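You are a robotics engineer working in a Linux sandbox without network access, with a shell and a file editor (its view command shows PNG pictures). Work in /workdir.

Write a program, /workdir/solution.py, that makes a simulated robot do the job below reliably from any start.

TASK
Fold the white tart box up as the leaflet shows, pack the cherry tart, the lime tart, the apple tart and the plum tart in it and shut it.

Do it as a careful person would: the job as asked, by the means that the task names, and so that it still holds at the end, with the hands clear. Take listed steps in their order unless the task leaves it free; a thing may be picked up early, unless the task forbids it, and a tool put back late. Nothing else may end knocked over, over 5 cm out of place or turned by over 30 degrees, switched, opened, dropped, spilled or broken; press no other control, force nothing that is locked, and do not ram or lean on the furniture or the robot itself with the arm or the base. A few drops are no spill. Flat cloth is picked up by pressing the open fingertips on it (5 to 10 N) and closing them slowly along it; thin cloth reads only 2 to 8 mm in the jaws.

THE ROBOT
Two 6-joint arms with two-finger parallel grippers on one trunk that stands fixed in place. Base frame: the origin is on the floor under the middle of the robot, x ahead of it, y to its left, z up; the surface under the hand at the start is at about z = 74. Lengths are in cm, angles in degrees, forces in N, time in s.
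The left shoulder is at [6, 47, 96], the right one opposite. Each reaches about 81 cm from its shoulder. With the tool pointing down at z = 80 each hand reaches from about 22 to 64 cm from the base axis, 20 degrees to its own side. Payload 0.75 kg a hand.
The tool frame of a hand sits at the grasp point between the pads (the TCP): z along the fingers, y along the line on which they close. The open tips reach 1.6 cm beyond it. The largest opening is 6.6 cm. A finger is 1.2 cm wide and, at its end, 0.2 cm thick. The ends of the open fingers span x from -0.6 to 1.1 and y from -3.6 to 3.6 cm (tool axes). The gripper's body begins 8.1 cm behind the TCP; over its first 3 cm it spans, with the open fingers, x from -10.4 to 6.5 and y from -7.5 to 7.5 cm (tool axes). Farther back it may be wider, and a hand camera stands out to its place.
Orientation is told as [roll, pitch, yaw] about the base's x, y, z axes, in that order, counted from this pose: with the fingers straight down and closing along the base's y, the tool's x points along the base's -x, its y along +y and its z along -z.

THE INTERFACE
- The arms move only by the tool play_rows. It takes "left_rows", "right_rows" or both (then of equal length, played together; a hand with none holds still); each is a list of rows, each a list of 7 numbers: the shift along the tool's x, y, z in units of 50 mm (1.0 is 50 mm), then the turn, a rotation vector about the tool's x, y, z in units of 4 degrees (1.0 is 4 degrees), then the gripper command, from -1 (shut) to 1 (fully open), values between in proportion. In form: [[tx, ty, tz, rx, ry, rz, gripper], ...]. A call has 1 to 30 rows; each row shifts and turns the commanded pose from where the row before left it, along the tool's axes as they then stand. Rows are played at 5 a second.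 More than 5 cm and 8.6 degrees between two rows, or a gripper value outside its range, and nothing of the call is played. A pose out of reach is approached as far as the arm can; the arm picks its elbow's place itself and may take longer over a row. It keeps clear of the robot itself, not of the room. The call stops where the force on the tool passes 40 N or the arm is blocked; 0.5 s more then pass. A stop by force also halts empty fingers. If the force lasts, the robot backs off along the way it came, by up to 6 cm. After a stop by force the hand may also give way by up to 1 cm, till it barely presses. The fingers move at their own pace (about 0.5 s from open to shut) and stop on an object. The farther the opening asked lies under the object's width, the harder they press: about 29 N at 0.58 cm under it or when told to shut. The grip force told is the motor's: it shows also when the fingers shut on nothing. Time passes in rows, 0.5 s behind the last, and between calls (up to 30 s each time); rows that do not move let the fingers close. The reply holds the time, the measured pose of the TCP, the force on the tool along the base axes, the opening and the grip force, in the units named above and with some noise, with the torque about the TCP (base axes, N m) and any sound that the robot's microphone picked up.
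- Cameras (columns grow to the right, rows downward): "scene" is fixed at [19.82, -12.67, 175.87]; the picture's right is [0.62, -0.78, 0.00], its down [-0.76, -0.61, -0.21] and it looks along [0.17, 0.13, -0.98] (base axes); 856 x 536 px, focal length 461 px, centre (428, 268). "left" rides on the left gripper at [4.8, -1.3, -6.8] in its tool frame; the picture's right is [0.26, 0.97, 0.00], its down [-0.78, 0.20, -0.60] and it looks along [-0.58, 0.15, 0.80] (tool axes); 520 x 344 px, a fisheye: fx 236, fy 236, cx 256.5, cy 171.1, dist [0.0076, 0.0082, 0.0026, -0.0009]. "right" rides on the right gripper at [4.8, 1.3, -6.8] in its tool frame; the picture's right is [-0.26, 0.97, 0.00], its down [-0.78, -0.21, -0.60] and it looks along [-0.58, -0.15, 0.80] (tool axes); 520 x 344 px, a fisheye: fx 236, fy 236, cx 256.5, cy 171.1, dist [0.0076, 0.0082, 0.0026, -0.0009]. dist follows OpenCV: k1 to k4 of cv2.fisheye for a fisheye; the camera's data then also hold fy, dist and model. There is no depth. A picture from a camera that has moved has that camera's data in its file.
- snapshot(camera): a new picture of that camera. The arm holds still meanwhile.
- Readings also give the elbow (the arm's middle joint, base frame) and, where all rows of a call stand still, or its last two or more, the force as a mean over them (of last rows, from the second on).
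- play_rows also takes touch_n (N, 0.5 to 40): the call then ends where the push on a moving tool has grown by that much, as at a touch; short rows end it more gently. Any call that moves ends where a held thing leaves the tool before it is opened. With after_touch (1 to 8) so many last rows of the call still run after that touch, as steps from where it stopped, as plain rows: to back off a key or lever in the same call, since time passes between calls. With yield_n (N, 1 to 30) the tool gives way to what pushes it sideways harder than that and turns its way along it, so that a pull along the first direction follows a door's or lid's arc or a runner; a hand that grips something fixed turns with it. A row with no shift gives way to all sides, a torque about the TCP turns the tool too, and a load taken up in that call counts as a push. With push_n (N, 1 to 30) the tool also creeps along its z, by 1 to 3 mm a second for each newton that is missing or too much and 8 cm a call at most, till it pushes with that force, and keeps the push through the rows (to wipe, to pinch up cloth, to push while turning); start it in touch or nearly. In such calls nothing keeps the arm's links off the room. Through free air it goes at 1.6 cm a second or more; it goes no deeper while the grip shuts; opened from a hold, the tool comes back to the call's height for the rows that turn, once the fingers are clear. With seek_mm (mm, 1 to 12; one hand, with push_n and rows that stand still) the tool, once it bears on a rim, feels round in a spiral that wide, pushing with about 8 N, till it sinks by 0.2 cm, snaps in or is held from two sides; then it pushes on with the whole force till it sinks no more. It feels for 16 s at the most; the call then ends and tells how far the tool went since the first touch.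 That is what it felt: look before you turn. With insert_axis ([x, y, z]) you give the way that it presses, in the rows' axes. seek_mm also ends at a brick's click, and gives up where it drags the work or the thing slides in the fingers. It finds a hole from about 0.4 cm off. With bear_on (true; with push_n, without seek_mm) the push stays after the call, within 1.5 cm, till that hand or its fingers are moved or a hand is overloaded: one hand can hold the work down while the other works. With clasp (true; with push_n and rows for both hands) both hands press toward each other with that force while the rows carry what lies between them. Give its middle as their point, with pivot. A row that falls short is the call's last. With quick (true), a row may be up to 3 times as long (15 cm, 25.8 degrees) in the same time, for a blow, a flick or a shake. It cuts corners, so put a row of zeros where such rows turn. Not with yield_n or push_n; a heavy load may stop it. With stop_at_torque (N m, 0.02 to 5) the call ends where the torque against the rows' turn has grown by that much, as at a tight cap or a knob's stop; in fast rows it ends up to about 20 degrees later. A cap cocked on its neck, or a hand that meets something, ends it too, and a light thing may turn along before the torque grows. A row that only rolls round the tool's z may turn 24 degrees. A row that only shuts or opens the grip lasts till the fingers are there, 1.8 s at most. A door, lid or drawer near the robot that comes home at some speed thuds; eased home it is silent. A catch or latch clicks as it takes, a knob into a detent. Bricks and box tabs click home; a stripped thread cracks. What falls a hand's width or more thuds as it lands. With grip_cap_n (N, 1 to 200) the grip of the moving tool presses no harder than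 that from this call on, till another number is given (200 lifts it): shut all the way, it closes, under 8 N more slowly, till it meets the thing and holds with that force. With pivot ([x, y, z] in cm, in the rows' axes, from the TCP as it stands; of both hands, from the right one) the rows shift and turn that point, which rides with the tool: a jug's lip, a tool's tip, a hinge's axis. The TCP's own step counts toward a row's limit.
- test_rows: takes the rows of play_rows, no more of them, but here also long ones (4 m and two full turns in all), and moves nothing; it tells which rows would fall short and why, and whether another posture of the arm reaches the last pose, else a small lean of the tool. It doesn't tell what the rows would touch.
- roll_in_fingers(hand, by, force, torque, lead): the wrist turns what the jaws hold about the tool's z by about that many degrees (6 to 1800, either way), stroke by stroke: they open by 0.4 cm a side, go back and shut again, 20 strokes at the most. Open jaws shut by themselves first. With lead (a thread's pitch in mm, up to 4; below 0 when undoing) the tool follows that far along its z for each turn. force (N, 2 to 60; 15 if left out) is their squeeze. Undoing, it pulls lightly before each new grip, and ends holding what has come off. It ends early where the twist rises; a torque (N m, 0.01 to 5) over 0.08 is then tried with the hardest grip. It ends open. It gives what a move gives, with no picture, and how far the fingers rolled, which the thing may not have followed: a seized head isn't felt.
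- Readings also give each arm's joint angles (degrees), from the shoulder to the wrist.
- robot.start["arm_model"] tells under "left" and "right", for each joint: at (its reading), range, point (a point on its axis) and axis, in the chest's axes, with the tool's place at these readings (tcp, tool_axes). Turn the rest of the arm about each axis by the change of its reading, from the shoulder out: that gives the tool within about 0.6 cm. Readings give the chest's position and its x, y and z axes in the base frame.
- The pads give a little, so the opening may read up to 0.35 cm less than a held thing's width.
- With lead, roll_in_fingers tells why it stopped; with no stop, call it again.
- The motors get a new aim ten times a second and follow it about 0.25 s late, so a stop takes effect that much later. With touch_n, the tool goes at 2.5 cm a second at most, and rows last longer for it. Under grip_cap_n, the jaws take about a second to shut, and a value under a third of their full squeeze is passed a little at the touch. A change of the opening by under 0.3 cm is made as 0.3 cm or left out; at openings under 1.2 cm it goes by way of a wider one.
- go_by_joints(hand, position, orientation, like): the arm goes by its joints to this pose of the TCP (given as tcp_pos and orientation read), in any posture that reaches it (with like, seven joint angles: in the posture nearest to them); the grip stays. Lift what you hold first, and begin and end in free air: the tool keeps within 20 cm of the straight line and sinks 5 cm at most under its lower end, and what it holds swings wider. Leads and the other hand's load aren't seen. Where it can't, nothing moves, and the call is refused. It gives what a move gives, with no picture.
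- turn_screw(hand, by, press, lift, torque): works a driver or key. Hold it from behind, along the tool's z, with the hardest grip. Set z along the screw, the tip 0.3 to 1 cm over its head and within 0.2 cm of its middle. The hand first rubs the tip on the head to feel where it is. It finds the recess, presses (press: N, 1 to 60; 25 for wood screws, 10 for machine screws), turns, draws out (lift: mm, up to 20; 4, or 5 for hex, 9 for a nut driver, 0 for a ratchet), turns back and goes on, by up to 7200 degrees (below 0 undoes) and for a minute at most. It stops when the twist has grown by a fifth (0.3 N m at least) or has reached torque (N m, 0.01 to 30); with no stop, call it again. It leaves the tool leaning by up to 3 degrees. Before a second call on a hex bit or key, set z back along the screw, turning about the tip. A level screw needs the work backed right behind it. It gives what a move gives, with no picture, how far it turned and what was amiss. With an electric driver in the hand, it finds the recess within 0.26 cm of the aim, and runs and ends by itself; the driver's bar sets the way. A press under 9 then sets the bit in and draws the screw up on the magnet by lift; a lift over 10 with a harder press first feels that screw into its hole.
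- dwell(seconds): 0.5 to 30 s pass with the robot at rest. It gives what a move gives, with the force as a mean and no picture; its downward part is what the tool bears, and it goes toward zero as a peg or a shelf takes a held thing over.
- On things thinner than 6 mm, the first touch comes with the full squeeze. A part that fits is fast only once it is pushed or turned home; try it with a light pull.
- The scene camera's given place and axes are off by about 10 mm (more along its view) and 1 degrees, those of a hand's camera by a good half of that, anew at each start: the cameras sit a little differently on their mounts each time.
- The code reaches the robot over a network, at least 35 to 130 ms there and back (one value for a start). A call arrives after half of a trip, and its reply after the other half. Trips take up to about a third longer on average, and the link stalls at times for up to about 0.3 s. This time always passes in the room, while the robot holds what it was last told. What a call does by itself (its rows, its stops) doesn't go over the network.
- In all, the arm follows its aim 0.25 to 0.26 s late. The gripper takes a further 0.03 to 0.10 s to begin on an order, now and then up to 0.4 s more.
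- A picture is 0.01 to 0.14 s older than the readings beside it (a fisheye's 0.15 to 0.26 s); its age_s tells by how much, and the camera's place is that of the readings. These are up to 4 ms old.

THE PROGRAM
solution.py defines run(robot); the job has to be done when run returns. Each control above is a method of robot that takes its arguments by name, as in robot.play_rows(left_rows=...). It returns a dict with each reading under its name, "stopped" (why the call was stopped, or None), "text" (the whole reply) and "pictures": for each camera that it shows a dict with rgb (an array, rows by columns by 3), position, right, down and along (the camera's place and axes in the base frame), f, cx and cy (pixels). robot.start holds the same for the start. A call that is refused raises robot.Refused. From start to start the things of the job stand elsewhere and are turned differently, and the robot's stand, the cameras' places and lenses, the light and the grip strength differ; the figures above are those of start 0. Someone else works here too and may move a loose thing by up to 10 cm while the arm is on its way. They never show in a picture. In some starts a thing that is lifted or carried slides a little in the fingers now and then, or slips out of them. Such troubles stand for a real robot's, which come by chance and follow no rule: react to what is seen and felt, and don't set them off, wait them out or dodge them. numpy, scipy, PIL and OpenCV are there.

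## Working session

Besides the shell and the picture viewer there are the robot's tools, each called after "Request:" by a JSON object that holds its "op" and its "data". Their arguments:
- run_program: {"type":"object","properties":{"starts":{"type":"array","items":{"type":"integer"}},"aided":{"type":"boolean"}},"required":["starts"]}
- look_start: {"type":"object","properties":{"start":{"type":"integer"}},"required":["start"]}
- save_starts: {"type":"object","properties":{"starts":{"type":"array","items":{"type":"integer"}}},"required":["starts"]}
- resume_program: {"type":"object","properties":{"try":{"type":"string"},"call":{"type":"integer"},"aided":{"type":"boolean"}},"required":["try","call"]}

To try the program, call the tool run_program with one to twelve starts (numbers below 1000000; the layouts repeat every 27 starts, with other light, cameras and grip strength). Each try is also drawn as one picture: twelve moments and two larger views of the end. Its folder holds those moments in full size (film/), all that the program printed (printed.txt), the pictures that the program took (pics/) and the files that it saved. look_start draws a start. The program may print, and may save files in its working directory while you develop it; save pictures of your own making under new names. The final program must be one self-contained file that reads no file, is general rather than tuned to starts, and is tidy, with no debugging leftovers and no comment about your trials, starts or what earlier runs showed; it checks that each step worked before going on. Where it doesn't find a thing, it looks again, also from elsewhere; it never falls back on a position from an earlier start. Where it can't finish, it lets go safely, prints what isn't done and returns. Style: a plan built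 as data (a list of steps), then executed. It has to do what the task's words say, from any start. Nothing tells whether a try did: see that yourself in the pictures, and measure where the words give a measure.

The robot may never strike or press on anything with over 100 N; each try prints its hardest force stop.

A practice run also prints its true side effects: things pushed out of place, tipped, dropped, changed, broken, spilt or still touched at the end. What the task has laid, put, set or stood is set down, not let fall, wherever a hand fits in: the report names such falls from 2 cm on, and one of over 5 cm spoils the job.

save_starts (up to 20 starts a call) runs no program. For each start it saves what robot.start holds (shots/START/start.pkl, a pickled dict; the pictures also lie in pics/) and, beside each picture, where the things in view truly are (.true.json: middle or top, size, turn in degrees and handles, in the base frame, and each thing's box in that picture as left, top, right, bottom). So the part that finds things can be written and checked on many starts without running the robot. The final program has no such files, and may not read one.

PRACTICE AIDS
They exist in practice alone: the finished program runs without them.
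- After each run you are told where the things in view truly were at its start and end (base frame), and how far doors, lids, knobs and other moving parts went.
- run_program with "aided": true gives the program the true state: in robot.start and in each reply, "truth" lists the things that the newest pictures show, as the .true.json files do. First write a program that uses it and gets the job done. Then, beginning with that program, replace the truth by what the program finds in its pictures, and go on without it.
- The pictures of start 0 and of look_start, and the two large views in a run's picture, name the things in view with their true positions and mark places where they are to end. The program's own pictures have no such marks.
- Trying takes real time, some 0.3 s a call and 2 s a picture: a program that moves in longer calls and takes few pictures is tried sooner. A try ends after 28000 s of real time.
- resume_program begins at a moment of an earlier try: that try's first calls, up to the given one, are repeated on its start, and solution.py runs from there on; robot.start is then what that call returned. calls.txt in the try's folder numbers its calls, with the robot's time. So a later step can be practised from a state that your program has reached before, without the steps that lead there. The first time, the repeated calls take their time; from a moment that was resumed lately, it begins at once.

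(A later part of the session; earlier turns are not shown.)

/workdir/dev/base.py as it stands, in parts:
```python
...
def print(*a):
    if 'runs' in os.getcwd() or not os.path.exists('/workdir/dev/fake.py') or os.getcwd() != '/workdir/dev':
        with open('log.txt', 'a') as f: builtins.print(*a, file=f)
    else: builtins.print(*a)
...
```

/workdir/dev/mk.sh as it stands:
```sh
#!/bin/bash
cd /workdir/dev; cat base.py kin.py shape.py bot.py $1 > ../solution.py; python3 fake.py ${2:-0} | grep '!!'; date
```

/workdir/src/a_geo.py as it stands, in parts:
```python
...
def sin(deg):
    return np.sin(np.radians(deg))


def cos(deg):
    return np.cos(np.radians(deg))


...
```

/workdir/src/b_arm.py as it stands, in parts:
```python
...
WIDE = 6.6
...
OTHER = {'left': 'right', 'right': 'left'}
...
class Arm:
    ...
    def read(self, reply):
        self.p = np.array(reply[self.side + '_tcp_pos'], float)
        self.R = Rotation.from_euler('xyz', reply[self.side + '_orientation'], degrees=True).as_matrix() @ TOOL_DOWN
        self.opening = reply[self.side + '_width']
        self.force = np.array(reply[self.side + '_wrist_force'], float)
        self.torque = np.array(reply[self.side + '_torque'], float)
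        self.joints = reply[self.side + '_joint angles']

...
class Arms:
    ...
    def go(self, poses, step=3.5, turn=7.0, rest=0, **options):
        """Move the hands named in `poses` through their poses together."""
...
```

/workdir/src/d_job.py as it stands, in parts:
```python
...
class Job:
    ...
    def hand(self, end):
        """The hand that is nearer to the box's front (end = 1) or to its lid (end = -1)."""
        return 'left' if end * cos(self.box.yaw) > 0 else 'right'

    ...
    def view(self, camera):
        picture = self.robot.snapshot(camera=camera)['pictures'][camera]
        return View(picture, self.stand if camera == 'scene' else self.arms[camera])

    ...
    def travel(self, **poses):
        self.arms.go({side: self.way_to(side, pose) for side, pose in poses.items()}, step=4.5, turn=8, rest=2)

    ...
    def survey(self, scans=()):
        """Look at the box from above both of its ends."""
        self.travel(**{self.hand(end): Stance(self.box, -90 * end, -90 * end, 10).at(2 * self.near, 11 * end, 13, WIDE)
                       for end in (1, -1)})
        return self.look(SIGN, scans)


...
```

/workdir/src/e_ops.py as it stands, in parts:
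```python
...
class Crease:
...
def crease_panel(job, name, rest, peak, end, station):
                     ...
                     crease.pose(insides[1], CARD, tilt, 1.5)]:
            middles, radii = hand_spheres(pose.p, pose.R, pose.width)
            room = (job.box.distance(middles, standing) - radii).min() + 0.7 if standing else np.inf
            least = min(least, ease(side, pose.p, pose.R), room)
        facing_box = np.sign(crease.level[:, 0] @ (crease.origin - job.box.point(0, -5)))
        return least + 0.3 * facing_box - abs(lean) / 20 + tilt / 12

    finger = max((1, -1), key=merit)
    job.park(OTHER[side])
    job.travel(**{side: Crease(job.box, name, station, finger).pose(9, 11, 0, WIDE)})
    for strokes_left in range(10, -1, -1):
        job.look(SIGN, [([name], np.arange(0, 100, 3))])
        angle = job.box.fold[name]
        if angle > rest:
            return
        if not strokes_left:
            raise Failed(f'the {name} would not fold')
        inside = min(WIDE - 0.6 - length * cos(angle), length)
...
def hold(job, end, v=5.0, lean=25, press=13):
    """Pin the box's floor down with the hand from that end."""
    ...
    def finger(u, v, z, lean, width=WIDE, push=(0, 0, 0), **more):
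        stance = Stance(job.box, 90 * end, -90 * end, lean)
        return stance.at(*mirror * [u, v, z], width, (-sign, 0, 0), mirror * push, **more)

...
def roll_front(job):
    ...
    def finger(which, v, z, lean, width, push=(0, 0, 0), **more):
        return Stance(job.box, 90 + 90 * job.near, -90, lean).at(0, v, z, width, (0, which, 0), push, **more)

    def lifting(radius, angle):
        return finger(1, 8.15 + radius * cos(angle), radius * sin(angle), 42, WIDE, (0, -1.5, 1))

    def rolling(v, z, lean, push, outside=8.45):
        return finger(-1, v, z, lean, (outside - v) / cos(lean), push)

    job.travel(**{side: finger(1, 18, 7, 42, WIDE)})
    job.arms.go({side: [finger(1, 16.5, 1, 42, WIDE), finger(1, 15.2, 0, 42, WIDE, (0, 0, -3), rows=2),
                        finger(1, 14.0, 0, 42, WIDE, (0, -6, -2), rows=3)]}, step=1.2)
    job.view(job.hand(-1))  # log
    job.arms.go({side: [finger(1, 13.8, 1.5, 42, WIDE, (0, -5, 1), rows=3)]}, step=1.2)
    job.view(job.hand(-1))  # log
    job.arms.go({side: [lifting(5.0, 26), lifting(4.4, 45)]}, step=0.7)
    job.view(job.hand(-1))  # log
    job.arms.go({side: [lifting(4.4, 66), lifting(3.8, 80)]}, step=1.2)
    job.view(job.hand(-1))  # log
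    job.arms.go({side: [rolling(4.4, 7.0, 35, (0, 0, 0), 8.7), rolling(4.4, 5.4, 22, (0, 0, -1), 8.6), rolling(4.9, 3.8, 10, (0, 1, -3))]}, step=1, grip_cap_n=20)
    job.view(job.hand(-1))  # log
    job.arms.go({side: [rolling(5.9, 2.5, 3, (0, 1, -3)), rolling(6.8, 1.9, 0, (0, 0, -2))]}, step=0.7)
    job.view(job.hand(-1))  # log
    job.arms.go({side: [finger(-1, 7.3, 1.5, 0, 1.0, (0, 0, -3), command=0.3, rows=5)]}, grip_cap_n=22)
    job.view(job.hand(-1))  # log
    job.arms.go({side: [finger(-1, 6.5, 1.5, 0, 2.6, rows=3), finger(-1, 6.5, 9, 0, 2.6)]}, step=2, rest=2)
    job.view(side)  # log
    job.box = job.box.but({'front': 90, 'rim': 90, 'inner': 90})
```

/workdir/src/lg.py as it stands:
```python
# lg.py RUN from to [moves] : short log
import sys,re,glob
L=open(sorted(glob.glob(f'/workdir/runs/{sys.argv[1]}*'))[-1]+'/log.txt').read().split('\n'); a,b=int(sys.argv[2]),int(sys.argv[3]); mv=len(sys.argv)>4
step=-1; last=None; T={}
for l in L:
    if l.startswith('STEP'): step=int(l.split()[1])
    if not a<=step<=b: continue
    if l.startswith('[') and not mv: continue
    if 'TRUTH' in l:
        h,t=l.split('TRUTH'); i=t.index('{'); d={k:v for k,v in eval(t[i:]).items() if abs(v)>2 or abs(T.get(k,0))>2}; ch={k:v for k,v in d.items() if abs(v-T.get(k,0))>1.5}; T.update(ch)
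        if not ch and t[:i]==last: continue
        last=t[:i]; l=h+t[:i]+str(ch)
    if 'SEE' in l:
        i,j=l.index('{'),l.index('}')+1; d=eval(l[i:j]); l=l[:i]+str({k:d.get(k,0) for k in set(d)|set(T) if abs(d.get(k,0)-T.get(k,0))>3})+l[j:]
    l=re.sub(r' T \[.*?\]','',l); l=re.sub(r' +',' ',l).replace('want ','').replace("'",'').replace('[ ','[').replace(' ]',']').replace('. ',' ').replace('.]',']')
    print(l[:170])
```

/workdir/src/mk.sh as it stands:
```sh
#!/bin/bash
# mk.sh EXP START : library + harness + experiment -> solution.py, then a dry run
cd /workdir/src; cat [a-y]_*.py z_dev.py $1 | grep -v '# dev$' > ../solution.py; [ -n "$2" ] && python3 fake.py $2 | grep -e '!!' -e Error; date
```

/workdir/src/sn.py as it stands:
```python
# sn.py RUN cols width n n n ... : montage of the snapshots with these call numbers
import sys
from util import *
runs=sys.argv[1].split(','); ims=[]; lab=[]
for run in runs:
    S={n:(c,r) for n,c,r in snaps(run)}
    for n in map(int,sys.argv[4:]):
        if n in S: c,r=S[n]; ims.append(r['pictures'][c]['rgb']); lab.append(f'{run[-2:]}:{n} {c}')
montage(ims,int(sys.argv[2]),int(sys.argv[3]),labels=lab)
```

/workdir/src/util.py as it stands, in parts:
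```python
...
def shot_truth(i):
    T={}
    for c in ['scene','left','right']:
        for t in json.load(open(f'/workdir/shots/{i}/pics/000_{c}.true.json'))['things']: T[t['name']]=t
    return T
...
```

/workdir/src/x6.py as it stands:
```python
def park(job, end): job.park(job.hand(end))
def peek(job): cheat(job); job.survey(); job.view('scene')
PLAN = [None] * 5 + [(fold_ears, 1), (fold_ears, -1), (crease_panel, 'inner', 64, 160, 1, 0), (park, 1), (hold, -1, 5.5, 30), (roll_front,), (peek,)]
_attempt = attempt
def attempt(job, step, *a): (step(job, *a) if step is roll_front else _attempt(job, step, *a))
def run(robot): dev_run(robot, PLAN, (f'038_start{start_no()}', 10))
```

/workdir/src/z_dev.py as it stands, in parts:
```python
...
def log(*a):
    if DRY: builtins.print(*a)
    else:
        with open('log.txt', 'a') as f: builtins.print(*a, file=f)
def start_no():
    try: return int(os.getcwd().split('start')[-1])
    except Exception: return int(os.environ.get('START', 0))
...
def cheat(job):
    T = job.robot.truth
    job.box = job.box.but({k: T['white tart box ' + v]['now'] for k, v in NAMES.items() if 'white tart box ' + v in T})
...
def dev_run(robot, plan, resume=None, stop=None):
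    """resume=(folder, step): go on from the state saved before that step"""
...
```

Request:
{"op": "resume_program", "data": {"try": "038_start19", "call": 170, "aided": true}}

```text
start 19: the program ran to its end; ended at 333 s after 2 calls; force stops 1, the hardest at 40 N; side effects: tart box is still touched; picture: runs/039_start19/film.png
truly, at the start (base frame, cm): white tart box middle [46.2, 0.7, 74.1], turned 179.0 degrees; cherry tart middle [32.0, 30.9, 74.9], turned 63.0 degrees; white tart box inside top [46.2, 0.5, 74.3], turned 179.0 degrees; lime tart middle [30.0, -32.7, 74.9], turned 111.0 degrees; apple tart middle [50.0, 27.5, 74.9], turned 12.0 degrees; plum tart middle [62.6, -31.4, 74.9], turned 45.0 degrees; white tart box right back ear middle [35.3, -9.8, 74.1], turned to 0.0 degrees (shut 90.0, open 0.0); white tart box right front ear middle [35.7, 11.7, 74.1], turned to -0.0 degrees (shut 90.0, open 0.0); white tart box right lid wing middle [36.1, -20.4, 74.1], turned to 0.0 degrees (shut 90.0, open 0.0); white tart box back wall middle [46.0, -10.0, 74.1], turned to -0.0 degrees (shut 90.0, open 0.0); white tart box right side middle [35.5, 0.9, 74.1], turned to -0.0 degrees (shut 90.0, open 0.0); white tart box lid middle [45.7, -20.2, 74.1], turned to 0.0 degrees (shut 90.0, open 0.0); white tart box inner wall middle [46.6, 17.1, 74.1], turned to 0.0 degrees (shut 90.0, open 0.0); white tart box wall top middle [46.5, 14.3, 74.1], turned to -0.0 degrees (shut 90.0, open 0.0); white tart box front wall middle [46.4, 11.4, 74.1], turned to -0.0 degrees (shut 90.0, open 0.0); white tart box lid flap middle [45.5, -30.0, 74.1], turned to 0.0 degrees (shut 90.0, open 0.0)
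truly, at the end (base frame, cm): white tart box middle [38.0, -1.0, 74.1], turned 175.0 degrees; cherry tart middle [32.0, 30.9, 74.9], turned 63.0 degrees; white tart box inside top [38.0, -1.2, 74.3], turned 175.0 degrees; lime tart middle [26.7, -33.4, 74.9], turned 112.0 degrees; apple tart middle [50.0, 27.5, 74.9], turned 12.0 degrees; plum tart middle [62.6, -31.4, 74.9], turned 45.0 degrees; white tart box inner wall middle [39.2, 13.9, 76.5], turned to 64.1 degrees (shut 90.0, open 0.0); white tart box wall top middle [39.1, 12.6, 74.2], turned to 2.9 degrees (shut 90.0, open 0.0); white tart box front wall middle [38.9, 9.7, 74.2], turned to 0.2 degrees (shut 90.0, open 0.0); white tart box back wall middle [37.1, -11.7, 74.2], turned to 0.2 degrees (shut 90.0, open 0.0); white tart box left back ear middle [43.1, -9.2, 77.1], turned to 92.1 degrees (shut 90.0, open 0.0); white tart box right back ear middle [31.9, -8.2, 76.9], turned to 93.6 degrees (shut 90.0, open 0.0); white tart box left front ear middle [44.3, 6.3, 77.1], turned to 90.1 degrees (shut 90.0, open 0.0); white tart box right front ear middle [33.2, 7.1, 76.9], turned to 93.5 degrees (shut 90.0, open 0.0); white tart box left side middle [46.5, -1.7, 76.7], turned to 81.0 degrees (shut 90.0, open 0.0); white tart box right side middle [29.7, -0.3, 76.7], turned to 85.2 degrees (shut 90.0, open 0.0)
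truly, parts that move: white tart box right back ear turns from 90 (shut) to 0 (open) degrees: 0 at the start, 0 to 93.9 on the way, 93.6 at the end; white tart box right front ear turns from 90 (shut) to 0 (open) degrees: -0 at the start, -0 to 112.2 on the way, 93.5 at the end; white tart box right lid wing turns from 90 (shut) to 0 (open) degrees: 0 at the start, 0 to 0.5 on the way, 0.4 at the end; white tart box back wall turns from 90 (shut) to 0 (open) degrees: -0 at the start, -0 to 0.2 on the way, 0.2 at the end; white tart box right side turns from 90 (shut) to 0 (open) degrees: -0 at the start, -0 to 92 on the way, 85.2 at the end; white tart box lid turns from 90 (shut) to 0 (open) degrees: 0 at the start, -0.1 to 0 on the way, -0.1 at the end; white tart box inner wall turns from 90 (shut) to 0 (open) degrees: 0 at the start, 0 to 123.8 on the way, 64.1 at the end; white tart box wall top turns from 90 (shut) to 0 (open) degrees: -0 at the start, -0 to 12.8 on the way, 2.9 at the end
FAILED stopped in row 11 (left hand): the force on the tool passed its limit at 40 N (the readings are from after the stop); the commanded pose is now the measured one
```

```bash
cd /workdir/src && python3 lg.py 039_start19 9 12 1
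```

```text
STEP 10 after call 170 t=326 roll_front []
[171] t=330 l [0.45 16.62 10.4] off [-0.21 -0.05 -0.05] r [0.4 -0.1 -0] F [-5 2 2] w 6.57 gf 0.0
 !! [stopped in row 11 (left hand): the force on the tool passed its limit at 40 N (the readings are from after the stop); the commanded pose is now the measured one]
[172] t=333 l [-0 14 0] off [0.22 0.22 0.23] r [-0.8 0.6 1.4] F [-0 -2 0] w 6.54 gf 0.0
FAILED stopped in row 11 (left hand): the force on the tool passed its limit at 40 N (the readings are from after the stop); the commanded pose is now the measured one
```

```bash
cd /workdir/src && python3 - <<'E'
s=open('e_ops.py').read()
s=s.replace("""finger(1, 15.2, 0, 42, WIDE, (0, 0, -3), rows=2),
                        finger(1, 14.0, 0, 42, WIDE, (0, -6, -2), rows=3)]}, step=1.2)""","""finger(1, 15.2, 0.55, 42, WIDE, rows=2),
                        finger(1, 14.0, 0.55, 42, WIDE, (0, -6, 0), rows=3)]}, step=1.2)""")
s=s.replace("finger(1, 13.8, 1.5, 42, WIDE, (0, -5, 1), rows=3)","finger(1, 13.7, 1.9, 42, WIDE, (0, -5, 2), rows=3)")
open('e_ops.py','w').write(s)
E
./mk.sh x6.py 19
```

```text
!! sim time 20.8
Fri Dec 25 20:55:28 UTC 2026
```

Request:
{"op": "resume_program", "data": {"try": "038_start19", "call": 170, "aided": true}}

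```text
start 19: the program ran to its end; ended at 350 s after 21 calls; force stops 0; side effects: none; picture: runs/040_start19/film.png
truly, at the start (base frame, cm): white tart box middle [46.2, 0.7, 74.1], turned 179.0 degrees; cherry tart middle [32.0, 30.9, 74.9], turned 63.0 degrees; white tart box inside top [46.2, 0.5, 74.3], turned 179.0 degrees; lime tart middle [30.0, -32.7, 74.9], turned 111.0 degrees; apple tart middle [50.0, 27.5, 74.9], turned 12.0 degrees; plum tart middle [62.6, -31.4, 74.9], turned 45.0 degrees; white tart box right back ear middle [35.3, -9.8, 74.1], turned to 0.0 degrees (shut 90.0, open 0.0); white tart box right front ear middle [35.7, 11.7, 74.1], turned to -0.0 degrees (shut 90.0, open 0.0); white tart box right lid wing middle [36.1, -20.4, 74.1], turned to 0.0 degrees (shut 90.0, open 0.0); white tart box back wall middle [46.0, -10.0, 74.1], turned to -0.0 degrees (shut 90.0, open 0.0); white tart box right side middle [35.5, 0.9, 74.1], turned to -0.0 degrees (shut 90.0, open 0.0); white tart box lid middle [45.7, -20.2, 74.1], turned to 0.0 degrees (shut 90.0, open 0.0); white tart box inner wall middle [46.6, 17.1, 74.1], turned to 0.0 degrees (shut 90.0, open 0.0); white tart box wall top middle [46.5, 14.3, 74.1], turned to -0.0 degrees (shut 90.0, open 0.0); white tart box front wall middle [46.4, 11.4, 74.1], turned to -0.0 degrees (shut 90.0, open 0.0); white tart box lid flap middle [45.5, -30.0, 74.1], turned to 0.0 degrees (shut 90.0, open 0.0)
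truly, at the end (base frame, cm): white tart box middle [39.0, -1.8, 74.1], turned 170.0 degrees; cherry tart middle [32.0, 30.9, 74.9], turned 63.0 degrees; white tart box inside top [39.0, -2.0, 74.3], turned 170.0 degrees; lime tart middle [25.1, -33.5, 74.9], turned 114.0 degrees; apple tart middle [50.0, 27.5, 74.9], turned 12.0 degrees; plum tart middle [62.6, -31.4, 74.9], turned 45.0 degrees; white tart box inner wall middle [41.3, 11.1, 78.0], turned to 88.1 degrees (shut 90.0, open 0.0); white tart box right front ear middle [34.9, 6.7, 77.0], turned to 93.4 degrees (shut 90.0, open 0.0); white tart box right back ear middle [32.2, -8.4, 77.0], turned to 93.5 degrees (shut 90.0, open 0.0); white tart box wall top middle [41.3, 11.4, 75.4], turned to 2.9 degrees (shut 90.0, open 0.0); white tart box left back ear middle [43.3, -10.4, 77.1], turned to 92.0 degrees (shut 90.0, open 0.0); white tart box front wall middle [40.9, 8.7, 74.8], turned to 13.6 degrees (shut 90.0, open 0.0); white tart box back wall middle [37.1, -12.4, 74.2], turned to 0.2 degrees (shut 90.0, open 0.0); white tart box left front ear middle [45.9, 4.9, 77.1], turned to 90.1 degrees (shut 90.0, open 0.0); white tart box right side middle [30.7, -0.4, 76.7], turned to 84.2 degrees (shut 90.0, open 0.0); white tart box lid middle [35.4, -22.4, 74.2], turned to -0.2 degrees (shut 90.0, open 0.0)
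truly, parts that move: white tart box right back ear turns from 90 (shut) to 0 (open) degrees: 0 at the start, 0 to 93.6 on the way, 93.5 at the end; white tart box right front ear turns from 90 (shut) to 0 (open) degrees: -0 at the start, -0 to 93.5 on the way, 93.4 at the end; white tart box right lid wing turns from 90 (shut) to 0 (open) degrees: 0 at the start, 0 to 0 on the way, 0 at the end; white tart box back wall turns from 90 (shut) to 0 (open) degrees: -0 at the start, -0 to 0.5 on the way, 0.2 at the end; white tart box right side turns from 90 (shut) to 0 (open) degrees: -0 at the start, -0 to 85.9 on the way, 84.2 at the end; white tart box lid turns from 90 (shut) to 0 (open) degrees: 0 at the start, -0.2 to 0 on the way, -0.2 at the end; white tart box inner wall turns from 90 (shut) to 0 (open) degrees: 0 at the start, 0 to 154.7 on the way, 88.1 at the end; white tart box wall top turns from 90 (shut) to 0 (open) degrees: -0 at the start, -0 to 13.5 on the way, 2.9 at the end
```

```bash
cd /workdir/src && python3 lg.py 040_start19 9 12 1
```

```text
STEP 10 after call 170 t=326 roll_front []
[171] t=330 l [0.45 16.62 10.4] off [-0.21 -0.05 -0.05] r [0.4 -0.1 -0] F [-5 2 2] w 6.57 gf 0.0
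[172] t=332 l [-0 14 0.55] off [-0.21 0.14 -0.18] r [-0.1 1 0.9] F [-8 13 5] w 6.6 gf 1.2
 [173] right ([38.0, -1.0, 74.1], -5.0, 0) {rim: 2.9, inner: 64.3, side+: 81.0, side-: 85.2, front ear+: 90.1, front ear-: 93.5, back ear+: 92.1, back ear-: 93.6}
[174] t=334 l [-0 13.7 1.9] off [-0.16 0.28 -0.53] r [-0 1.2 0.9] F [-4 10 -4] w 6.6 gf 1.4
 [175] right ([38.0, -1.0, 74.1], -5.0, 0) {front: 9.7}
[176] t=336 l [-0 11.26 3.11] off [0.54 2.45 -1.2] r [1.4 1.3 2.2] F [-3 15 -4] w 6.6 gf 1.9
 [177] right ([38.4, -1.2, 74.1], -6.0, 0) {front: 14.6, rim: 4.9, inner: 68.0}
[178] t=337 l [0 8.81 3.74] off [2.25 3.48 -0.11] r [0.8 0.1 4.1] F [-10 27 14] w 6.6 gf 0.9
 [179] right ([39.2, -1.8, 74.1], -10.0, 0) {front: 33.1, rim: 8.6, inner: 81.9}
[180] t=339 l [0 4.9 3.8] off [1.24 1.65 -0.27] r [0.8 -0.3 1.3] F [-3 7 4] w 3.75 gf 0.3
 [181] right ([39.2, -1.8, 74.1], -10.0, 0) {front: 16.8, inner: 140.5}
[182] t=340 l [0 6.8 1.9] off [0.59 0.61 0.04] r [0 -0.7 0.8] F [-3 7 4] w 1.65 gf 0.4
 [183] right ([39.2, -1.8, 74.1], -10.0, 0) {front: 12.9, rim: 10.2, inner: 154.7}
[184] t=342 l [-0 7.3 1.5] off [0.69 0.42 0.22] r [-0.2 -0.9 0.8] F [3 -0 9] w 0.3 gf 0.5
 [185] right ([39.2, -1.8, 74.1], -10.0, 0) {rim: 13.5, front ear-: 88.0}
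[186] t=345 l [-0 6.5 9] off [-0.05 0.03 -0.19] r [0.4 -0.2 0] F [-0 1 -4] w 2.58 gf 0.1
 [187] left ([39.2, -1.7, 74.1], -10.0, 0) {rim: 2.9, inner: 88.1, front ear-: 93.4}
STEP 11 after call 187 t=345 peek []
[188] t=349 l [-2 10.34 14.74] off [-0.08 -0.01 -0.3] r [0.1 0.1 0.1] F [6 -6 -1] w 6.6 gf 0.0
[188] t=349 r [-2 -10.34 14.74] off [0.07 0.08 -0.16] r [-0.1 -0.2 -0.1] F [-0 0 -3] w 6.6 gf 0.1
 [189] left ([39.0, -1.8, 74.1], -10.0, 0) {}
 SEE [39.12 -1.56 -9.82] {} 0.82
STEP 12 after call 191 t=349
```

```bash
cd /workdir/src && python3 - <<'E'
s=open('e_ops.py').read()
a=s.index("    def lifting(radius, angle):"); b=s.index("    job.arms.go({side: [rolling(4.4, 7.0")
s=s[:a]+'''    def lifting(radius, angle, along=0.0, inward=0.0):
        push = 0, -along * sin(angle) - inward * cos(angle), along * cos(angle) - inward * sin(angle)
        return finger(1, 8.15 + radius * cos(angle), 0.15 + radius * sin(angle), 42, WIDE, push)

    def rolling(v, z, lean, push, outside=8.45):
        return finger(-1, v, z, lean, (outside - v) / cos(lean), push)

    job.travel(**{side: finger(1, 18, 7, 42, WIDE)})
    job.arms.go({side: [finger(1, 16.5, 1, 42, WIDE), lifting(7, 3.5), lifting(6, 4), lifting(5.85, 4, 0, 5)]
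                 + [lifting(5.85, angle, 4, 5) for angle in range(12, 70, 8)]}, step=1.2)
    job.view(job.hand(-1))  # log
    job.arms.go({side: [lifting(5.9, 52, 2, 3), lifting(6, 36), lifting(7.2, 22), lifting(7, 8), lifting(5, 13)]}, step=1.2)
    job.view(job.hand(-1))  # log
    job.arms.go({side: [lifting(4.2, angle, 4) for angle in (25, 40, 55, 70, 80)]}, step=1.2)
    job.view(job.hand(-1))  # log
'''+s[b:]
open('e_ops.py','w').write(s)
E
./mk.sh x6.py 19
```

```text
!! sim time 22.6
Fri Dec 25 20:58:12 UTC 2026
```

Request:
{"op": "resume_program", "data": {"try": "038_start19", "call": 170, "aided": true}}

```text
start 19: the program ran to its end; ended at 351 s after 19 calls; force stops 0; side effects: none; picture: runs/041_start19/film.png
truly, at the start (base frame, cm): white tart box middle [46.2, 0.7, 74.1], turned 179.0 degrees; cherry tart middle [32.0, 30.9, 74.9], turned 63.0 degrees; white tart box inside top [46.2, 0.5, 74.3], turned 179.0 degrees; lime tart middle [30.0, -32.7, 74.9], turned 111.0 degrees; apple tart middle [50.0, 27.5, 74.9], turned 12.0 degrees; plum tart middle [62.6, -31.4, 74.9], turned 45.0 degrees; white tart box right back ear middle [35.3, -9.8, 74.1], turned to 0.0 degrees (shut 90.0, open 0.0); white tart box right front ear middle [35.7, 11.7, 74.1], turned to -0.0 degrees (shut 90.0, open 0.0); white tart box right lid wing middle [36.1, -20.4, 74.1], turned to 0.0 degrees (shut 90.0, open 0.0); white tart box back wall middle [46.0, -10.0, 74.1], turned to -0.0 degrees (shut 90.0, open 0.0); white tart box right side middle [35.5, 0.9, 74.1], turned to -0.0 degrees (shut 90.0, open 0.0); white tart box lid middle [45.7, -20.2, 74.1], turned to 0.0 degrees (shut 90.0, open 0.0); white tart box inner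 wall middle [46.6, 17.1, 74.1], turned to 0.0 degrees (shut 90.0, open 0.0); white tart box wall top middle [46.5, 14.3, 74.1], turned to -0.0 degrees (shut 90.0, open 0.0); white tart box front wall middle [46.4, 11.4, 74.1], turned to -0.0 degrees (shut 90.0, open 0.0); white tart box lid flap middle [45.5, -30.0, 74.1], turned to 0.0 degrees (shut 90.0, open 0.0)
truly, at the end (base frame, cm): white tart box middle [37.7, -1.1, 74.1], turned 176.0 degrees; cherry tart middle [32.0, 30.9, 74.9], turned 63.0 degrees; white tart box inside top [37.7, -1.3, 74.3], turned 176.0 degrees; lime tart middle [26.7, -33.4, 74.9], turned 112.0 degrees; apple tart middle [50.0, 27.5, 74.9], turned 12.0 degrees; plum tart middle [62.6, -31.4, 74.9], turned 45.0 degrees; white tart box inner wall middle [38.5, 9.1, 80.6], turned to 67.5 degrees (shut 90.0, open 0.0); white tart box wall top middle [38.5, 10.5, 78.3], turned to 9.9 degrees (shut 90.0, open 0.0); white tart box right front ear middle [32.9, 7.1, 76.9], turned to 89.5 degrees (shut 90.0, open 0.0); white tart box front wall middle [38.4, 8.7, 76.1], turned to 49.4 degrees (shut 90.0, open 0.0); white tart box right back ear middle [31.7, -8.4, 76.9], turned to 93.5 degrees (shut 90.0, open 0.0); white tart box left front ear middle [43.8, 6.3, 77.0], turned to 89.2 degrees (shut 90.0, open 0.0); white tart box left back ear middle [42.8, -9.2, 77.0], turned to 91.9 degrees (shut 90.0, open 0.0); white tart box back wall middle [37.0, -11.8, 74.2], turned to 0.1 degrees (shut 90.0, open 0.0); white tart box right side middle [29.4, -0.6, 76.7], turned to 85.9 degrees (shut 90.0, open 0.0); white tart box lid middle [36.3, -22.0, 74.2], turned to -0.1 degrees (shut 90.0, open 0.0)
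truly, parts that move: white tart box right back ear turns from 90 (shut) to 0 (open) degrees: 0 at the start, 0 to 93.6 on the way, 93.5 at the end; white tart box right front ear turns from 90 (shut) to 0 (open) degrees: -0 at the start, -0 to 93.5 on the way, 89.5 at the end; white tart box right lid wing turns from 90 (shut) to 0 (open) degrees: 0 at the start, 0 to 0 on the way, 0 at the end; white tart box back wall turns from 90 (shut) to 0 (open) degrees: -0 at the start, -0 to 0.5 on the way, 0.1 at the end; white tart box right side turns from 90 (shut) to 0 (open) degrees: -0 at the start, -0 to 86 on the way, 85.9 at the end; white tart box lid turns from 90 (shut) to 0 (open) degrees: 0 at the start, -0.1 to 0 on the way, -0.1 at the end; white tart box inner wall turns from 90 (shut) to 0 (open) degrees: 0 at the start, 0 to 118.4 on the way, 67.5 at the end; white tart box wall top turns from 90 (shut) to 0 (open) degrees: -0 at the start, -0 to 23.8 on the way, 9.9 at the end
```

```bash
cd /workdir/src && python3 lg.py 041_start19 9 12 1
```

```text
STEP 10 after call 170 t=326 roll_front []
[171] t=330 l [0.45 16.62 10.4] off [-0.21 -0.05 -0.05] r [0.4 -0.1 -0] F [-5 2 2] w 6.57 gf 0.0
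[172] t=334 l [0 10.34 5.57] off [0.17 -0.25 0.33] r [-1 -0.3 0.7] F [-1 6 3] w 6.57 gf 0.1
 [173] right ([38.1, -1.1, 74.1], -5.0, 0) {front: 66.9, rim: 6.7, inner: 79.0, side+: 81.0, side-: 85.2, front ear+: 90.1, front ear-: 93.5, back ear+: 92.1, back ear-: 
[174] t=336 l [0 13.02 1.27] off [-0.16 0.11 -0.33] r [0.2 -0.2 -0.1] F [-4 2 2] w 6.57 gf 0.1
 [175] right ([38.1, -1.0, 74.1], -5.0, 0) {front: 30.6, rim: 3.1, inner: 64.7}
[176] t=338 l [0 8.88 4.29] off [-0.28 -0.26 -0.18] r [-0.3 0 0.3] F [-5 6 1] w 6.6 gf 0.9
 [177] right ([38.1, -1.0, 74.1], -5.0, 0) {front: 85.6}
[178] t=340 l [0 4.9 3.8] off [0.12 -0.08 0.48] r [-0.7 -0.6 0] F [-6 5 10] w 3.63 gf 0.2
 [179] right ([38.1, -1.0, 74.1], -5.0, 0) {front: 90.6, rim: 11.2, inner: 108.0}
[180] t=342 l [0 6.8 1.9] off [0.15 -0.84 1.72] r [-1.6 -1.2 0] F [-7 6 19] w 3.12 gf 17.7
 [181] right ([38.1, -1.0, 74.1], -5.0, 0) {rim: 18.5, inner: 113.0, side+: 83.4, front ear-: 91.0}
[182] t=344 l [-0 7.3 1.5] off [0.16 -0.76 1.69] r [-1 -1.3 -0.1] F [-2 2 21] w 2.67 gf 17.9
 [183] right ([38.1, -1.0, 74.1], -5.0, 0) {rim: 23.8, inner: 118.4}
[184] t=346 l [-0 6.5 9] off [-0.22 -0.13 -0.44] r [0.4 -0.1 -0.2] F [0 -1 -3] w 2.61 gf 0.0
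 [185] left ([37.9, -0.8, 74.1], -4.0, 0) {front: 51.3, rim: 9.9, inner: 69.3}
STEP 11 after call 185 t=346 peek []
[186] t=350 l [-2 10.34 14.74] off [-0.21 -0.02 -0.25] r [-0 -0.2 -0.1] F [5 -6 -1] w 6.6 gf 0.1
[186] t=350 r [-2 -10.34 14.74] off [0.09 0.12 -0.08] r [0.4 -0.1 0.1] F [1 1 -3] w 6.6 gf 0.0
 [187] left ([37.7, -1.1, 74.1], -4.0, 0) {front: 49.4, inner: 67.5}
 SEE [37.9 -0.83 -3.91] {} 0.82
STEP 12 after call 189 t=350
```

```bash
cd /workdir/runs && python3 - <<'E'
import glob,re
for f in sorted(glob.glob('0*/log.txt')):
    out=[]
    for l in open(f):
        if 'TRUTH' in l and "'rim'" in l:
            try: d=eval(l[l.index('{'):])
            except: continue
            t=tuple(round(d.get(k,0)) for k in ('front','rim','inner','side+','side-','front ear+','front ear-'))
            if t[1]>5 and (not out or out[-1]!=t): out.append(t)
    if out: print(f[:-8],*out)
E
cd ../src; python3 sn.py 041_start19 3 430 177 179 181 183 185 187; grep -h -o '"name": "white tart box \(wall top\|inner wall\|front wall\|left front ear\|left side\)"[^}]*}' ../shots/0/pics/000_scene.true.json | head; python3 -c "
from util import *
T=shot_truth(0)
for k in ('wall top','inner wall','front wall','left front ear','right front ear','right side','lid','lid flap','right lid wing','back wall','inside'): print(T.get('white tart box '+k))"
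```

```text
033_start16 (21, 14, 53, 70, 66, 73, 92) (88, 10, 63, 69, 66, 101, 104)
035_start16 (23, 12, 58, 76, 72, 73, 98) (87, 11, 75, 76, 73, 96, 108)
035_start19 (25, 12, 59, 75, 82, 94, 93) (89, 12, 72, 76, 82, 102, 93)
036_start19 (22, 13, 62, 83, 86, 94, 93) (91, 9, 61, 83, 86, 93, 94)
037_start19 (0, 10, 111, 83, 86, 92, 100) (0, 11, 140, 82, 87, 92, 120)
038_start19 (0, 8, 124, 81, 87, 90, 110) (10, 9, 109, 81, 85, 90, 94)
040_start19 (33, 9, 82, 81, 85, 90, 93) (17, 10, 140, 81, 85, 90, 93) (13, 10, 155, 81, 85, 90, 93) (13, 14, 155, 81, 86, 90, 88)
041_start19 (67, 7, 79, 81, 85, 90, 94) (91, 11, 108, 82, 85, 91, 93) (90, 18, 113, 83, 85, 90, 91) (90, 24, 118, 85, 85, 90, 90) (51, 10, 69, 83, 86, 89, 90) (49, 10, 68, 83, 86, 89, 90) (49, 10, 68, 0, 86, 89, 90)
(1290, 568)
"name": "white tart box front wall", "centre": [46.8, 23.2, 74.1], "moves": "turns", "axis": [1.0, 0.07, 0.0], "pivot": [47.0, 20.7, 74.1], "now": -0.0, "shut_open": [90.0, 0.0], "box": [356, 142, 415, 209]}
"name": "white tart box wall top", "centre": [46.6, 26.1, 74.1], "moves": "turns", "axis": [1.0, 0.07, 0.0], "pivot": [46.6, 25.8, 74.1], "now": -0.0, "shut_open": [90.0, 0.0], "box": [355, 142, 396, 196]}
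"name": "white tart box inner wall", "centre": [46.4, 29.0, 74.1], "handles": [[46.2, 30.7, 74.1]], "moves": "turns", "axis": [1.0, 0.07, 0.0], "pivot": [46.5, 26.4, 74.1], "now": -0.0, "shut_open": [90.0, 0.0], "box": [339, 135, 394, 194]}
{'name': 'white tart box wall top', 'centre': [46.6, 26.1, 74.1], 'moves': 'turns', 'axis': [1.0, 0.07, 0.0], 'pivot': [46.6, 25.8, 74.1], 'now': -0.0, 'shut_open': [90.0, 0.0], 'box': [455, 47, 494, 130]}
{'name': 'white tart box inner wall', 'centre': [46.4, 29.0, 74.1], 'handles': [[46.2, 30.7, 74.1]], 'moves': 'turns', 'axis': [1.0, 0.07, 0.0], 'pivot': [46.5, 26.4, 74.1], 'now': -0.0, 'shut_open': [90.0, 0.0], 'box': [455, 39, 514, 134]}
{'name': 'white tart box front wall', 'centre': [46.8, 23.2, 74.1], 'moves': 'turns', 'axis': [1.0, 0.07, 0.0], 'pivot': [47.0, 20.7, 74.1], 'now': -0.0, 'shut_open': [90.0, 0.0], 'box': [435, 38, 492, 129]}
None
{'name': 'white tart box right front ear', 'centre': [36.1, 22.5, 74.1], 'handles': [[36.4, 24.8, 74.1]], 'moves': 'turns', 'axis': [1.0, 0.07, 0.0], 'pivot': [36.3, 19.5, 74.1], 'now': -0.0, 'shut_open': [90.0, 0.0], 'box': [441, 11, 493, 69]}
{'name': 'white tart box right side', 'centre': [36.9, 11.7, 74.1], 'moves': 'turns', 'axis': [-0.07, 1.0, 0.0], 'pivot': [39.5, 11.9, 74.1], 'now': -0.0, 'shut_open': [90.0, 0.0], 'box': [346, -7, 471, 90]}
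{'name': 'white tart box lid', 'centre': [49.1, -8.3, 74.1], 'moves': 'turns', 'axis': [-1.0, -0.07, 0.0], 'pivot': [48.6, -0.7, 74.1], 'now': 0.0, 'shut_open': [90.0, 0.0], 'box': [214, 75, 335, 181]}
{'name': 'white tart box lid flap', 'centre': [49.9, -18.0, 74.1], 'handles': [[50.0, -19.4, 74.1]], 'moves': 'turns', 'axis': [-1.0, -0.07, 0.0], 'pivot': [49.7, -15.9, 74.1], 'now': 0.0, 'shut_open': [90.0, 0.0], 'box': [195, 106, 248, 179]}
{'name': 'white tart box right lid wing', 'centre': [39.5, -9.4, 74.1], 'handles': [[38.1, -10.7, 74.1]], 'moves': 'turns', 'axis': [-0.07, 1.0, 0.0], 'pivot': [41.5, -8.9, 74.1], 'now': 0.0, 'shut_open': [90.0, 0.0], 'box': [219, 56, 319, 103]}
{'name': 'white tart box back wall', 'centre': [48.4, 1.8, 74.1], 'moves': 'turns', 'axis': [-1.0, -0.07, 0.0], 'pivot': [48.2, 4.4, 74.1], 'now': -0.0, 'shut_open': [90.0, 0.0], 'box': [320, 64, 364, 168]}
{'name': 'white tart box inside', 'top': [47.6, 12.4, 74.3], 'size': [13.6, 12.6], 'yaw': -176.0}
```

View /tmp/m.png

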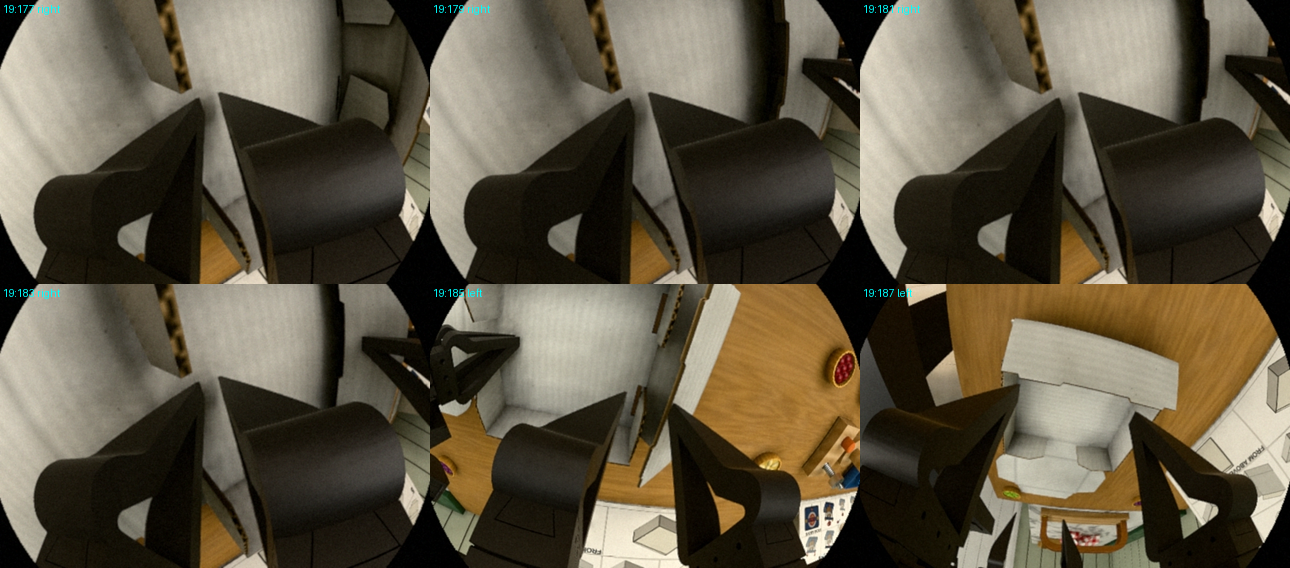

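```bash
cd /workdir/src && python3 - <<'E'
s=open('e_ops.py').read()
a=s.index("    job.arms.go({side: [rolling(4.4, 7.0"); b=s.index("    job.arms.go({side: [finger(-1, 6.5, 1.5, 0, 2.6, rows=3)")
s=s[:a]+'''    job.arms.go({side: [rolling(4.1, 7.0, 35, (0, 0, 0), 8.7), rolling(3.9, 5.4, 22, (0, 0, -1), 8.6), rolling(4.4, 3.6, 10, (0, 1, -4))]}, step=1, grip_cap_n=200)
    job.view(job.hand(-1))  # log
    job.arms.go({side: [rolling(5.2, 2.5, 3, (0, 1, -5)), rolling(6, 2, 0, (0, 0, -5))]}, step=0.7)
    job.view(job.hand(-1))  # log
    for k in range(4):
        job.arms.go({side: [finger(-1, 7.3, 1.3, 0, 1.0, (0, 0, -6), command=0, rows=8)]})
        job.view(job.hand(-1))  # log
        w = job.arms[side].opening + 0.6
        job.arms.go({side: [finger(-1, 8.3 - w, 2, 0, w, (0, 0, 0), rows=3)]})
        job.view(job.hand(-1))  # log
'''+s[b:]
open('e_ops.py','w').write(s)
E
./mk.sh x6.py 19
```

```text
!! sim time 34.39999999999999
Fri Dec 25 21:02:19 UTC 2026
```

Request:
{"op": "resume_program", "data": {"try": "038_start19", "call": 170, "aided": true}}

```text
start 19: the program ran to its end; ended at 364 s after 33 calls; force stops 0; side effects: none; picture: runs/042_start19/film.png
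truly, at the start (base frame, cm): white tart box middle [46.2, 0.7, 74.1], turned 179.0 degrees; cherry tart middle [32.0, 30.9, 74.9], turned 63.0 degrees; white tart box inside top [46.2, 0.5, 74.3], turned 179.0 degrees; lime tart middle [30.0, -32.7, 74.9], turned 111.0 degrees; apple tart middle [50.0, 27.5, 74.9], turned 12.0 degrees; plum tart middle [62.6, -31.4, 74.9], turned 45.0 degrees; white tart box right back ear middle [35.3, -9.8, 74.1], turned to 0.0 degrees (shut 90.0, open 0.0); white tart box right front ear middle [35.7, 11.7, 74.1], turned to -0.0 degrees (shut 90.0, open 0.0); white tart box right lid wing middle [36.1, -20.4, 74.1], turned to 0.0 degrees (shut 90.0, open 0.0); white tart box back wall middle [46.0, -10.0, 74.1], turned to -0.0 degrees (shut 90.0, open 0.0); white tart box right side middle [35.5, 0.9, 74.1], turned to -0.0 degrees (shut 90.0, open 0.0); white tart box lid middle [45.7, -20.2, 74.1], turned to 0.0 degrees (shut 90.0, open 0.0); white tart box inner wall middle [46.6, 17.1, 74.1], turned to 0.0 degrees (shut 90.0, open 0.0); white tart box wall top middle [46.5, 14.3, 74.1], turned to -0.0 degrees (shut 90.0, open 0.0); white tart box front wall middle [46.4, 11.4, 74.1], turned to -0.0 degrees (shut 90.0, open 0.0); white tart box lid flap middle [45.5, -30.0, 74.1], turned to 0.0 degrees (shut 90.0, open 0.0)
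truly, at the end (base frame, cm): white tart box middle [38.0, -1.3, 74.1], turned 175.0 degrees; cherry tart middle [32.0, 30.9, 74.9], turned 63.0 degrees; white tart box inside top [38.0, -1.4, 74.3], turned 175.0 degrees; lime tart middle [26.6, -33.4, 74.9], turned 111.0 degrees; apple tart middle [50.0, 27.5, 74.9], turned 12.0 degrees; plum tart middle [62.6, -31.4, 74.9], turned 45.0 degrees; white tart box inner wall middle [38.8, 7.8, 79.9], turned to 71.7 degrees (shut 90.0, open 0.0); white tart box wall top middle [39.0, 10.1, 78.5], turned to 31.1 degrees (shut 90.0, open 0.0); white tart box right front ear middle [33.3, 7.1, 76.9], turned to 89.0 degrees (shut 90.0, open 0.0); white tart box front wall middle [38.9, 8.5, 76.2], turned to 51.6 degrees (shut 90.0, open 0.0); white tart box right back ear middle [31.8, -8.4, 76.9], turned to 93.5 degrees (shut 90.0, open 0.0); white tart box left front ear middle [44.2, 6.1, 77.0], turned to 88.9 degrees (shut 90.0, open 0.0); white tart box left back ear middle [42.9, -9.5, 77.0], turned to 92.0 degrees (shut 90.0, open 0.0); white tart box back wall middle [37.0, -11.9, 74.2], turned to 0.1 degrees (shut 90.0, open 0.0); white tart box right side middle [29.7, -0.5, 76.7], turned to 86.0 degrees (shut 90.0, open 0.0); white tart box lid middle [36.1, -22.1, 74.2], turned to -0.1 degrees (shut 90.0, open 0.0)
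truly, parts that move: white tart box right back ear turns from 90 (shut) to 0 (open) degrees: 0 at the start, 0 to 93.6 on the way, 93.5 at the end; white tart box right front ear turns from 90 (shut) to 0 (open) degrees: -0 at the start, -0 to 93.5 on the way, 89 at the end; white tart box right lid wing turns from 90 (shut) to 0 (open) degrees: 0 at the start, 0 to 0 on the way, 0 at the end; white tart box back wall turns from 90 (shut) to 0 (open) degrees: -0 at the start, -0 to 0.5 on the way, 0.1 at the end; white tart box right side turns from 90 (shut) to 0 (open) degrees: -0 at the start, -0 to 87.9 on the way, 86 at the end; white tart box lid turns from 90 (shut) to 0 (open) degrees: 0 at the start, -0.1 to 0 on the way, -0.1 at the end; white tart box inner wall turns from 90 (shut) to 0 (open) degrees: 0 at the start, 0 to 123.3 on the way, 71.7 at the end; white tart box wall top turns from 90 (shut) to 0 (open) degrees: -0 at the start, -0 to 58.7 on the way, 31.1 at the end
```

```bash
cd /workdir/src && sed -i 's/abs(v-T.get(k,0))>1.5/abs(v-T.get(k,0))>0.9/' lg.py; python3 lg.py 042_start19 9 12 1 | tail -n +8
```

```text
 [177] right ([38.1, -1.0, 74.1], -5.0, 0) {front: 85.3}
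[178] t=340 l [0 4.4 3.6] off [0.16 -0.01 0.36] r [-0.2 -0.7 0.2] F [-5 4 10] w 4.11 gf 0.2
 [179] right ([38.1, -1.0, 74.1], -5.0, 0) {front: 90.6, rim: 11.5, inner: 108.7, side+: 82.0}
[180] t=342 l [0 6 2] off [0.18 -0.55 1.2] r [-1.4 -1.1 0.1] F [-5 5 18] w 3.36 gf 27.8
 [181] right ([38.1, -1.0, 74.1], -5.0, 0) {front: 89.5, rim: 20.6, inner: 113.0, side+: 83.5, front ear-: 90.5}
[182] t=344 l [-0 7.3 1.3] off [0.2 -0.49 1.65] r [-0.7 -1 -0.1] F [-2 1 24] w 2.13 gf 26.2
 [183] right ([38.1, -1.0, 74.1], -5.0, 0) {rim: 34.4, inner: 118.5, side+: 85.8, front ear-: 89.6}
[184] t=345 l [-0 5.57 2] off [-0.04 0.1 -0.16] r [0.3 -0 0.2] F [-5 6 1] w 2.79 gf 2.8
 [185] right ([38.1, -1.0, 74.1], -5.0, 0) {rim: 28.8, inner: 123.3, side+: 86.8, side-: 86.9}
[186] t=348 l [-0 7.3 1.3] off [0.03 0.14 0.44] r [0.1 -0.4 -0] F [3 -3 8] w 0.81 gf 24.4
 [187] right ([38.1, -1.0, 74.1], -5.0, 0) {front: 90.5, rim: 58.1, inner: 121.2}
[188] t=350 l [-0 6.89 2] off [-0.03 0.11 0.06] r [0 -0.1 -0.1] F [-3 1 -0] w 1.5 gf 2.0
 [189] right ([38.1, -1.0, 74.1], -5.0, 0) {rim: 50.7, inner: 119.1, side+: 87.7}
[190] t=352 l [-0 7.3 1.3] off [0.03 0.14 0.69] r [0 -0.5 -0] F [-1 -0 22] w 0.81 gf 32.6
 [191] right ([38.2, -1.0, 74.1], -5.0, 0) {rim: 58.6, inner: 120.8, side-: 87.9}
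[192] t=353 l [-0 6.89 2] off [-0.34 0.12 -0.64] r [0.6 0.2 0] F [3 -3 -1] w 1.47 gf 1.4
 [193] right ([38.2, -1.0, 74.1], -5.0, 0) {rim: 51.9, inner: 119.7}
[194] t=356 l [-0 7.3 1.3] off [-0.27 0.17 0.03] r [0.7 0.2 -0] F [-1 -0 15] w 0.81 gf 27.8
 [195] right ([38.2, -1.0, 74.1], -5.0, 0) {rim: 58.7, inner: 120.7}
[196] t=357 l [-0 6.89 2] off [-0.4 0.16 -0.65] r [0.5 0 -0.1] F [2 -2 0] w 1.47 gf 1.8
 [197] right ([38.2, -1.0, 74.1], -5.0, 0) {rim: 52.6, inner: 119.2}
[198] t=360 l [-0 6.5 9] off [0.06 0.04 -0.26] r [0.3 0 -0.2] F [1 -2 -4] w 2.55 gf 0.1
 [199] left ([38.2, -1.0, 74.1], -5.0, 0) {front: 52.0, rim: 31.2, inner: 71.8, side+: 82.8, side-: 86.0, front ear+: 88.9}
STEP 11 after call 199 t=360 peek []
[200] t=364 l [-2 10.34 14.74] off [-0.1 -0.03 -0.29] r [0.4 -0 0.4] F [5 -6 -2] w 6.57 gf 0.1
[200] t=364 r [-2 -10.34 14.74] off [0.12 0.1 0.09] r [-0.1 -0.1 -0] F [0 1 -4] w 6.57 gf 0.0
 [201] left ([38.0, -1.3, 74.1], -5.0, 0) {}
 SEE [38.14 -0.97 -5.11] {} 0.87
STEP 12 after call 203 t=364
```

```bash
cd /workdir/src && python3 - <<'E'
s=open('e_ops.py').read()
s=s.replace("""    job.park(OTHER[side])
    job.travel(**{side: Crease""","""    if name == 'inner':
        job.park(side)
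        hold(job, -end, 5.5, 30)
    else:
        job.park(OTHER[side])
    job.travel(**{side: Crease""")
s=s.replace("""0.15 + radius * sin(angle), 42, WIDE, push)""","""0.15 + radius * sin(angle), lean, WIDE, push)""").replace("along=0.0, inward=0.0):\n        push = 0, -along","along=0.0, inward=0.0, lean=42):\n        push = 0, -along")
a=s.index("    job.arms.go({side: [lifting(4.2, angle, 4)"); b=s.index("    job.arms.go({side: [finger(-1, 6.5, 1.5, 0, 2.6, rows=3)")
s=s[:a]+'''    job.arms.go({side: [lifting(4.6, angle, 4, 0, 40 + angle / 7) for angle in (25, 40, 55, 70, 82)]}, step=1.2)
    job.view(job.hand(-1))  # log
    job.arms.go({side: [rolling(6.1, 8.2, 54, (0, 0, 0), 8.6), rolling(6.1, 5.8, 30, (0, 0, -8), 8.6)]}, step=1, grip_cap_n=200)
    job.view(job.hand(-1))  # log
    job.arms.go({side: [rolling(6.0, 4.3, 18, (0, 0, -10))]}, step=0.5)
    job.view(job.hand(-1))  # log
    job.arms.go({side: [rolling(6.2, 2.8, 8, (0, 1, -9))]}, step=0.5)
    job.view(job.hand(-1))  # log
    for k in range(2):
        job.arms.go({side: [finger(-1, 7.0, 1.6, 0, 1.4, (0, 0, -8), rows=3), finger(-1, 7.3, 1.3, 0, 1.0, (0, 0, -8), command=0, rows=5)]})
        job.view(job.hand(-1))  # log
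        w = job.arms[side].opening + 0.8
        job.arms.go({side: [finger(-1, 8.3 - w, 2.5, 0, w, (0, 0, 0), rows=3)]})
        job.view(job.hand(-1))  # log
'''+s[b:]
open('e_ops.py','w').write(s)
E
cat > x6.py <<'E'
def park(job, end): job.park(job.hand(end))
def peek(job): cheat(job); job.survey(); job.view('scene')
PLAN = [None] * 5 + [(fold_ears, 1), (fold_ears, -1), (crease_panel, 'inner', 44, 100, 1, 0), (roll_front,), (peek,)]
_attempt = attempt
def attempt(job, step, *a): (step(job, *a) if step is roll_front else _attempt(job, step, *a))
def run(robot): dev_run(robot, PLAN, (f'037_start{start_no()}', 7))
E
./mk.sh x6.py 19
```

```text
   !!GAP 148 [ 0.9 10. ]
   !!GAP 149 [0.9 0. ]
!! sim time 69.00000000000001
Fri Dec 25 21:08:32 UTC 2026
```

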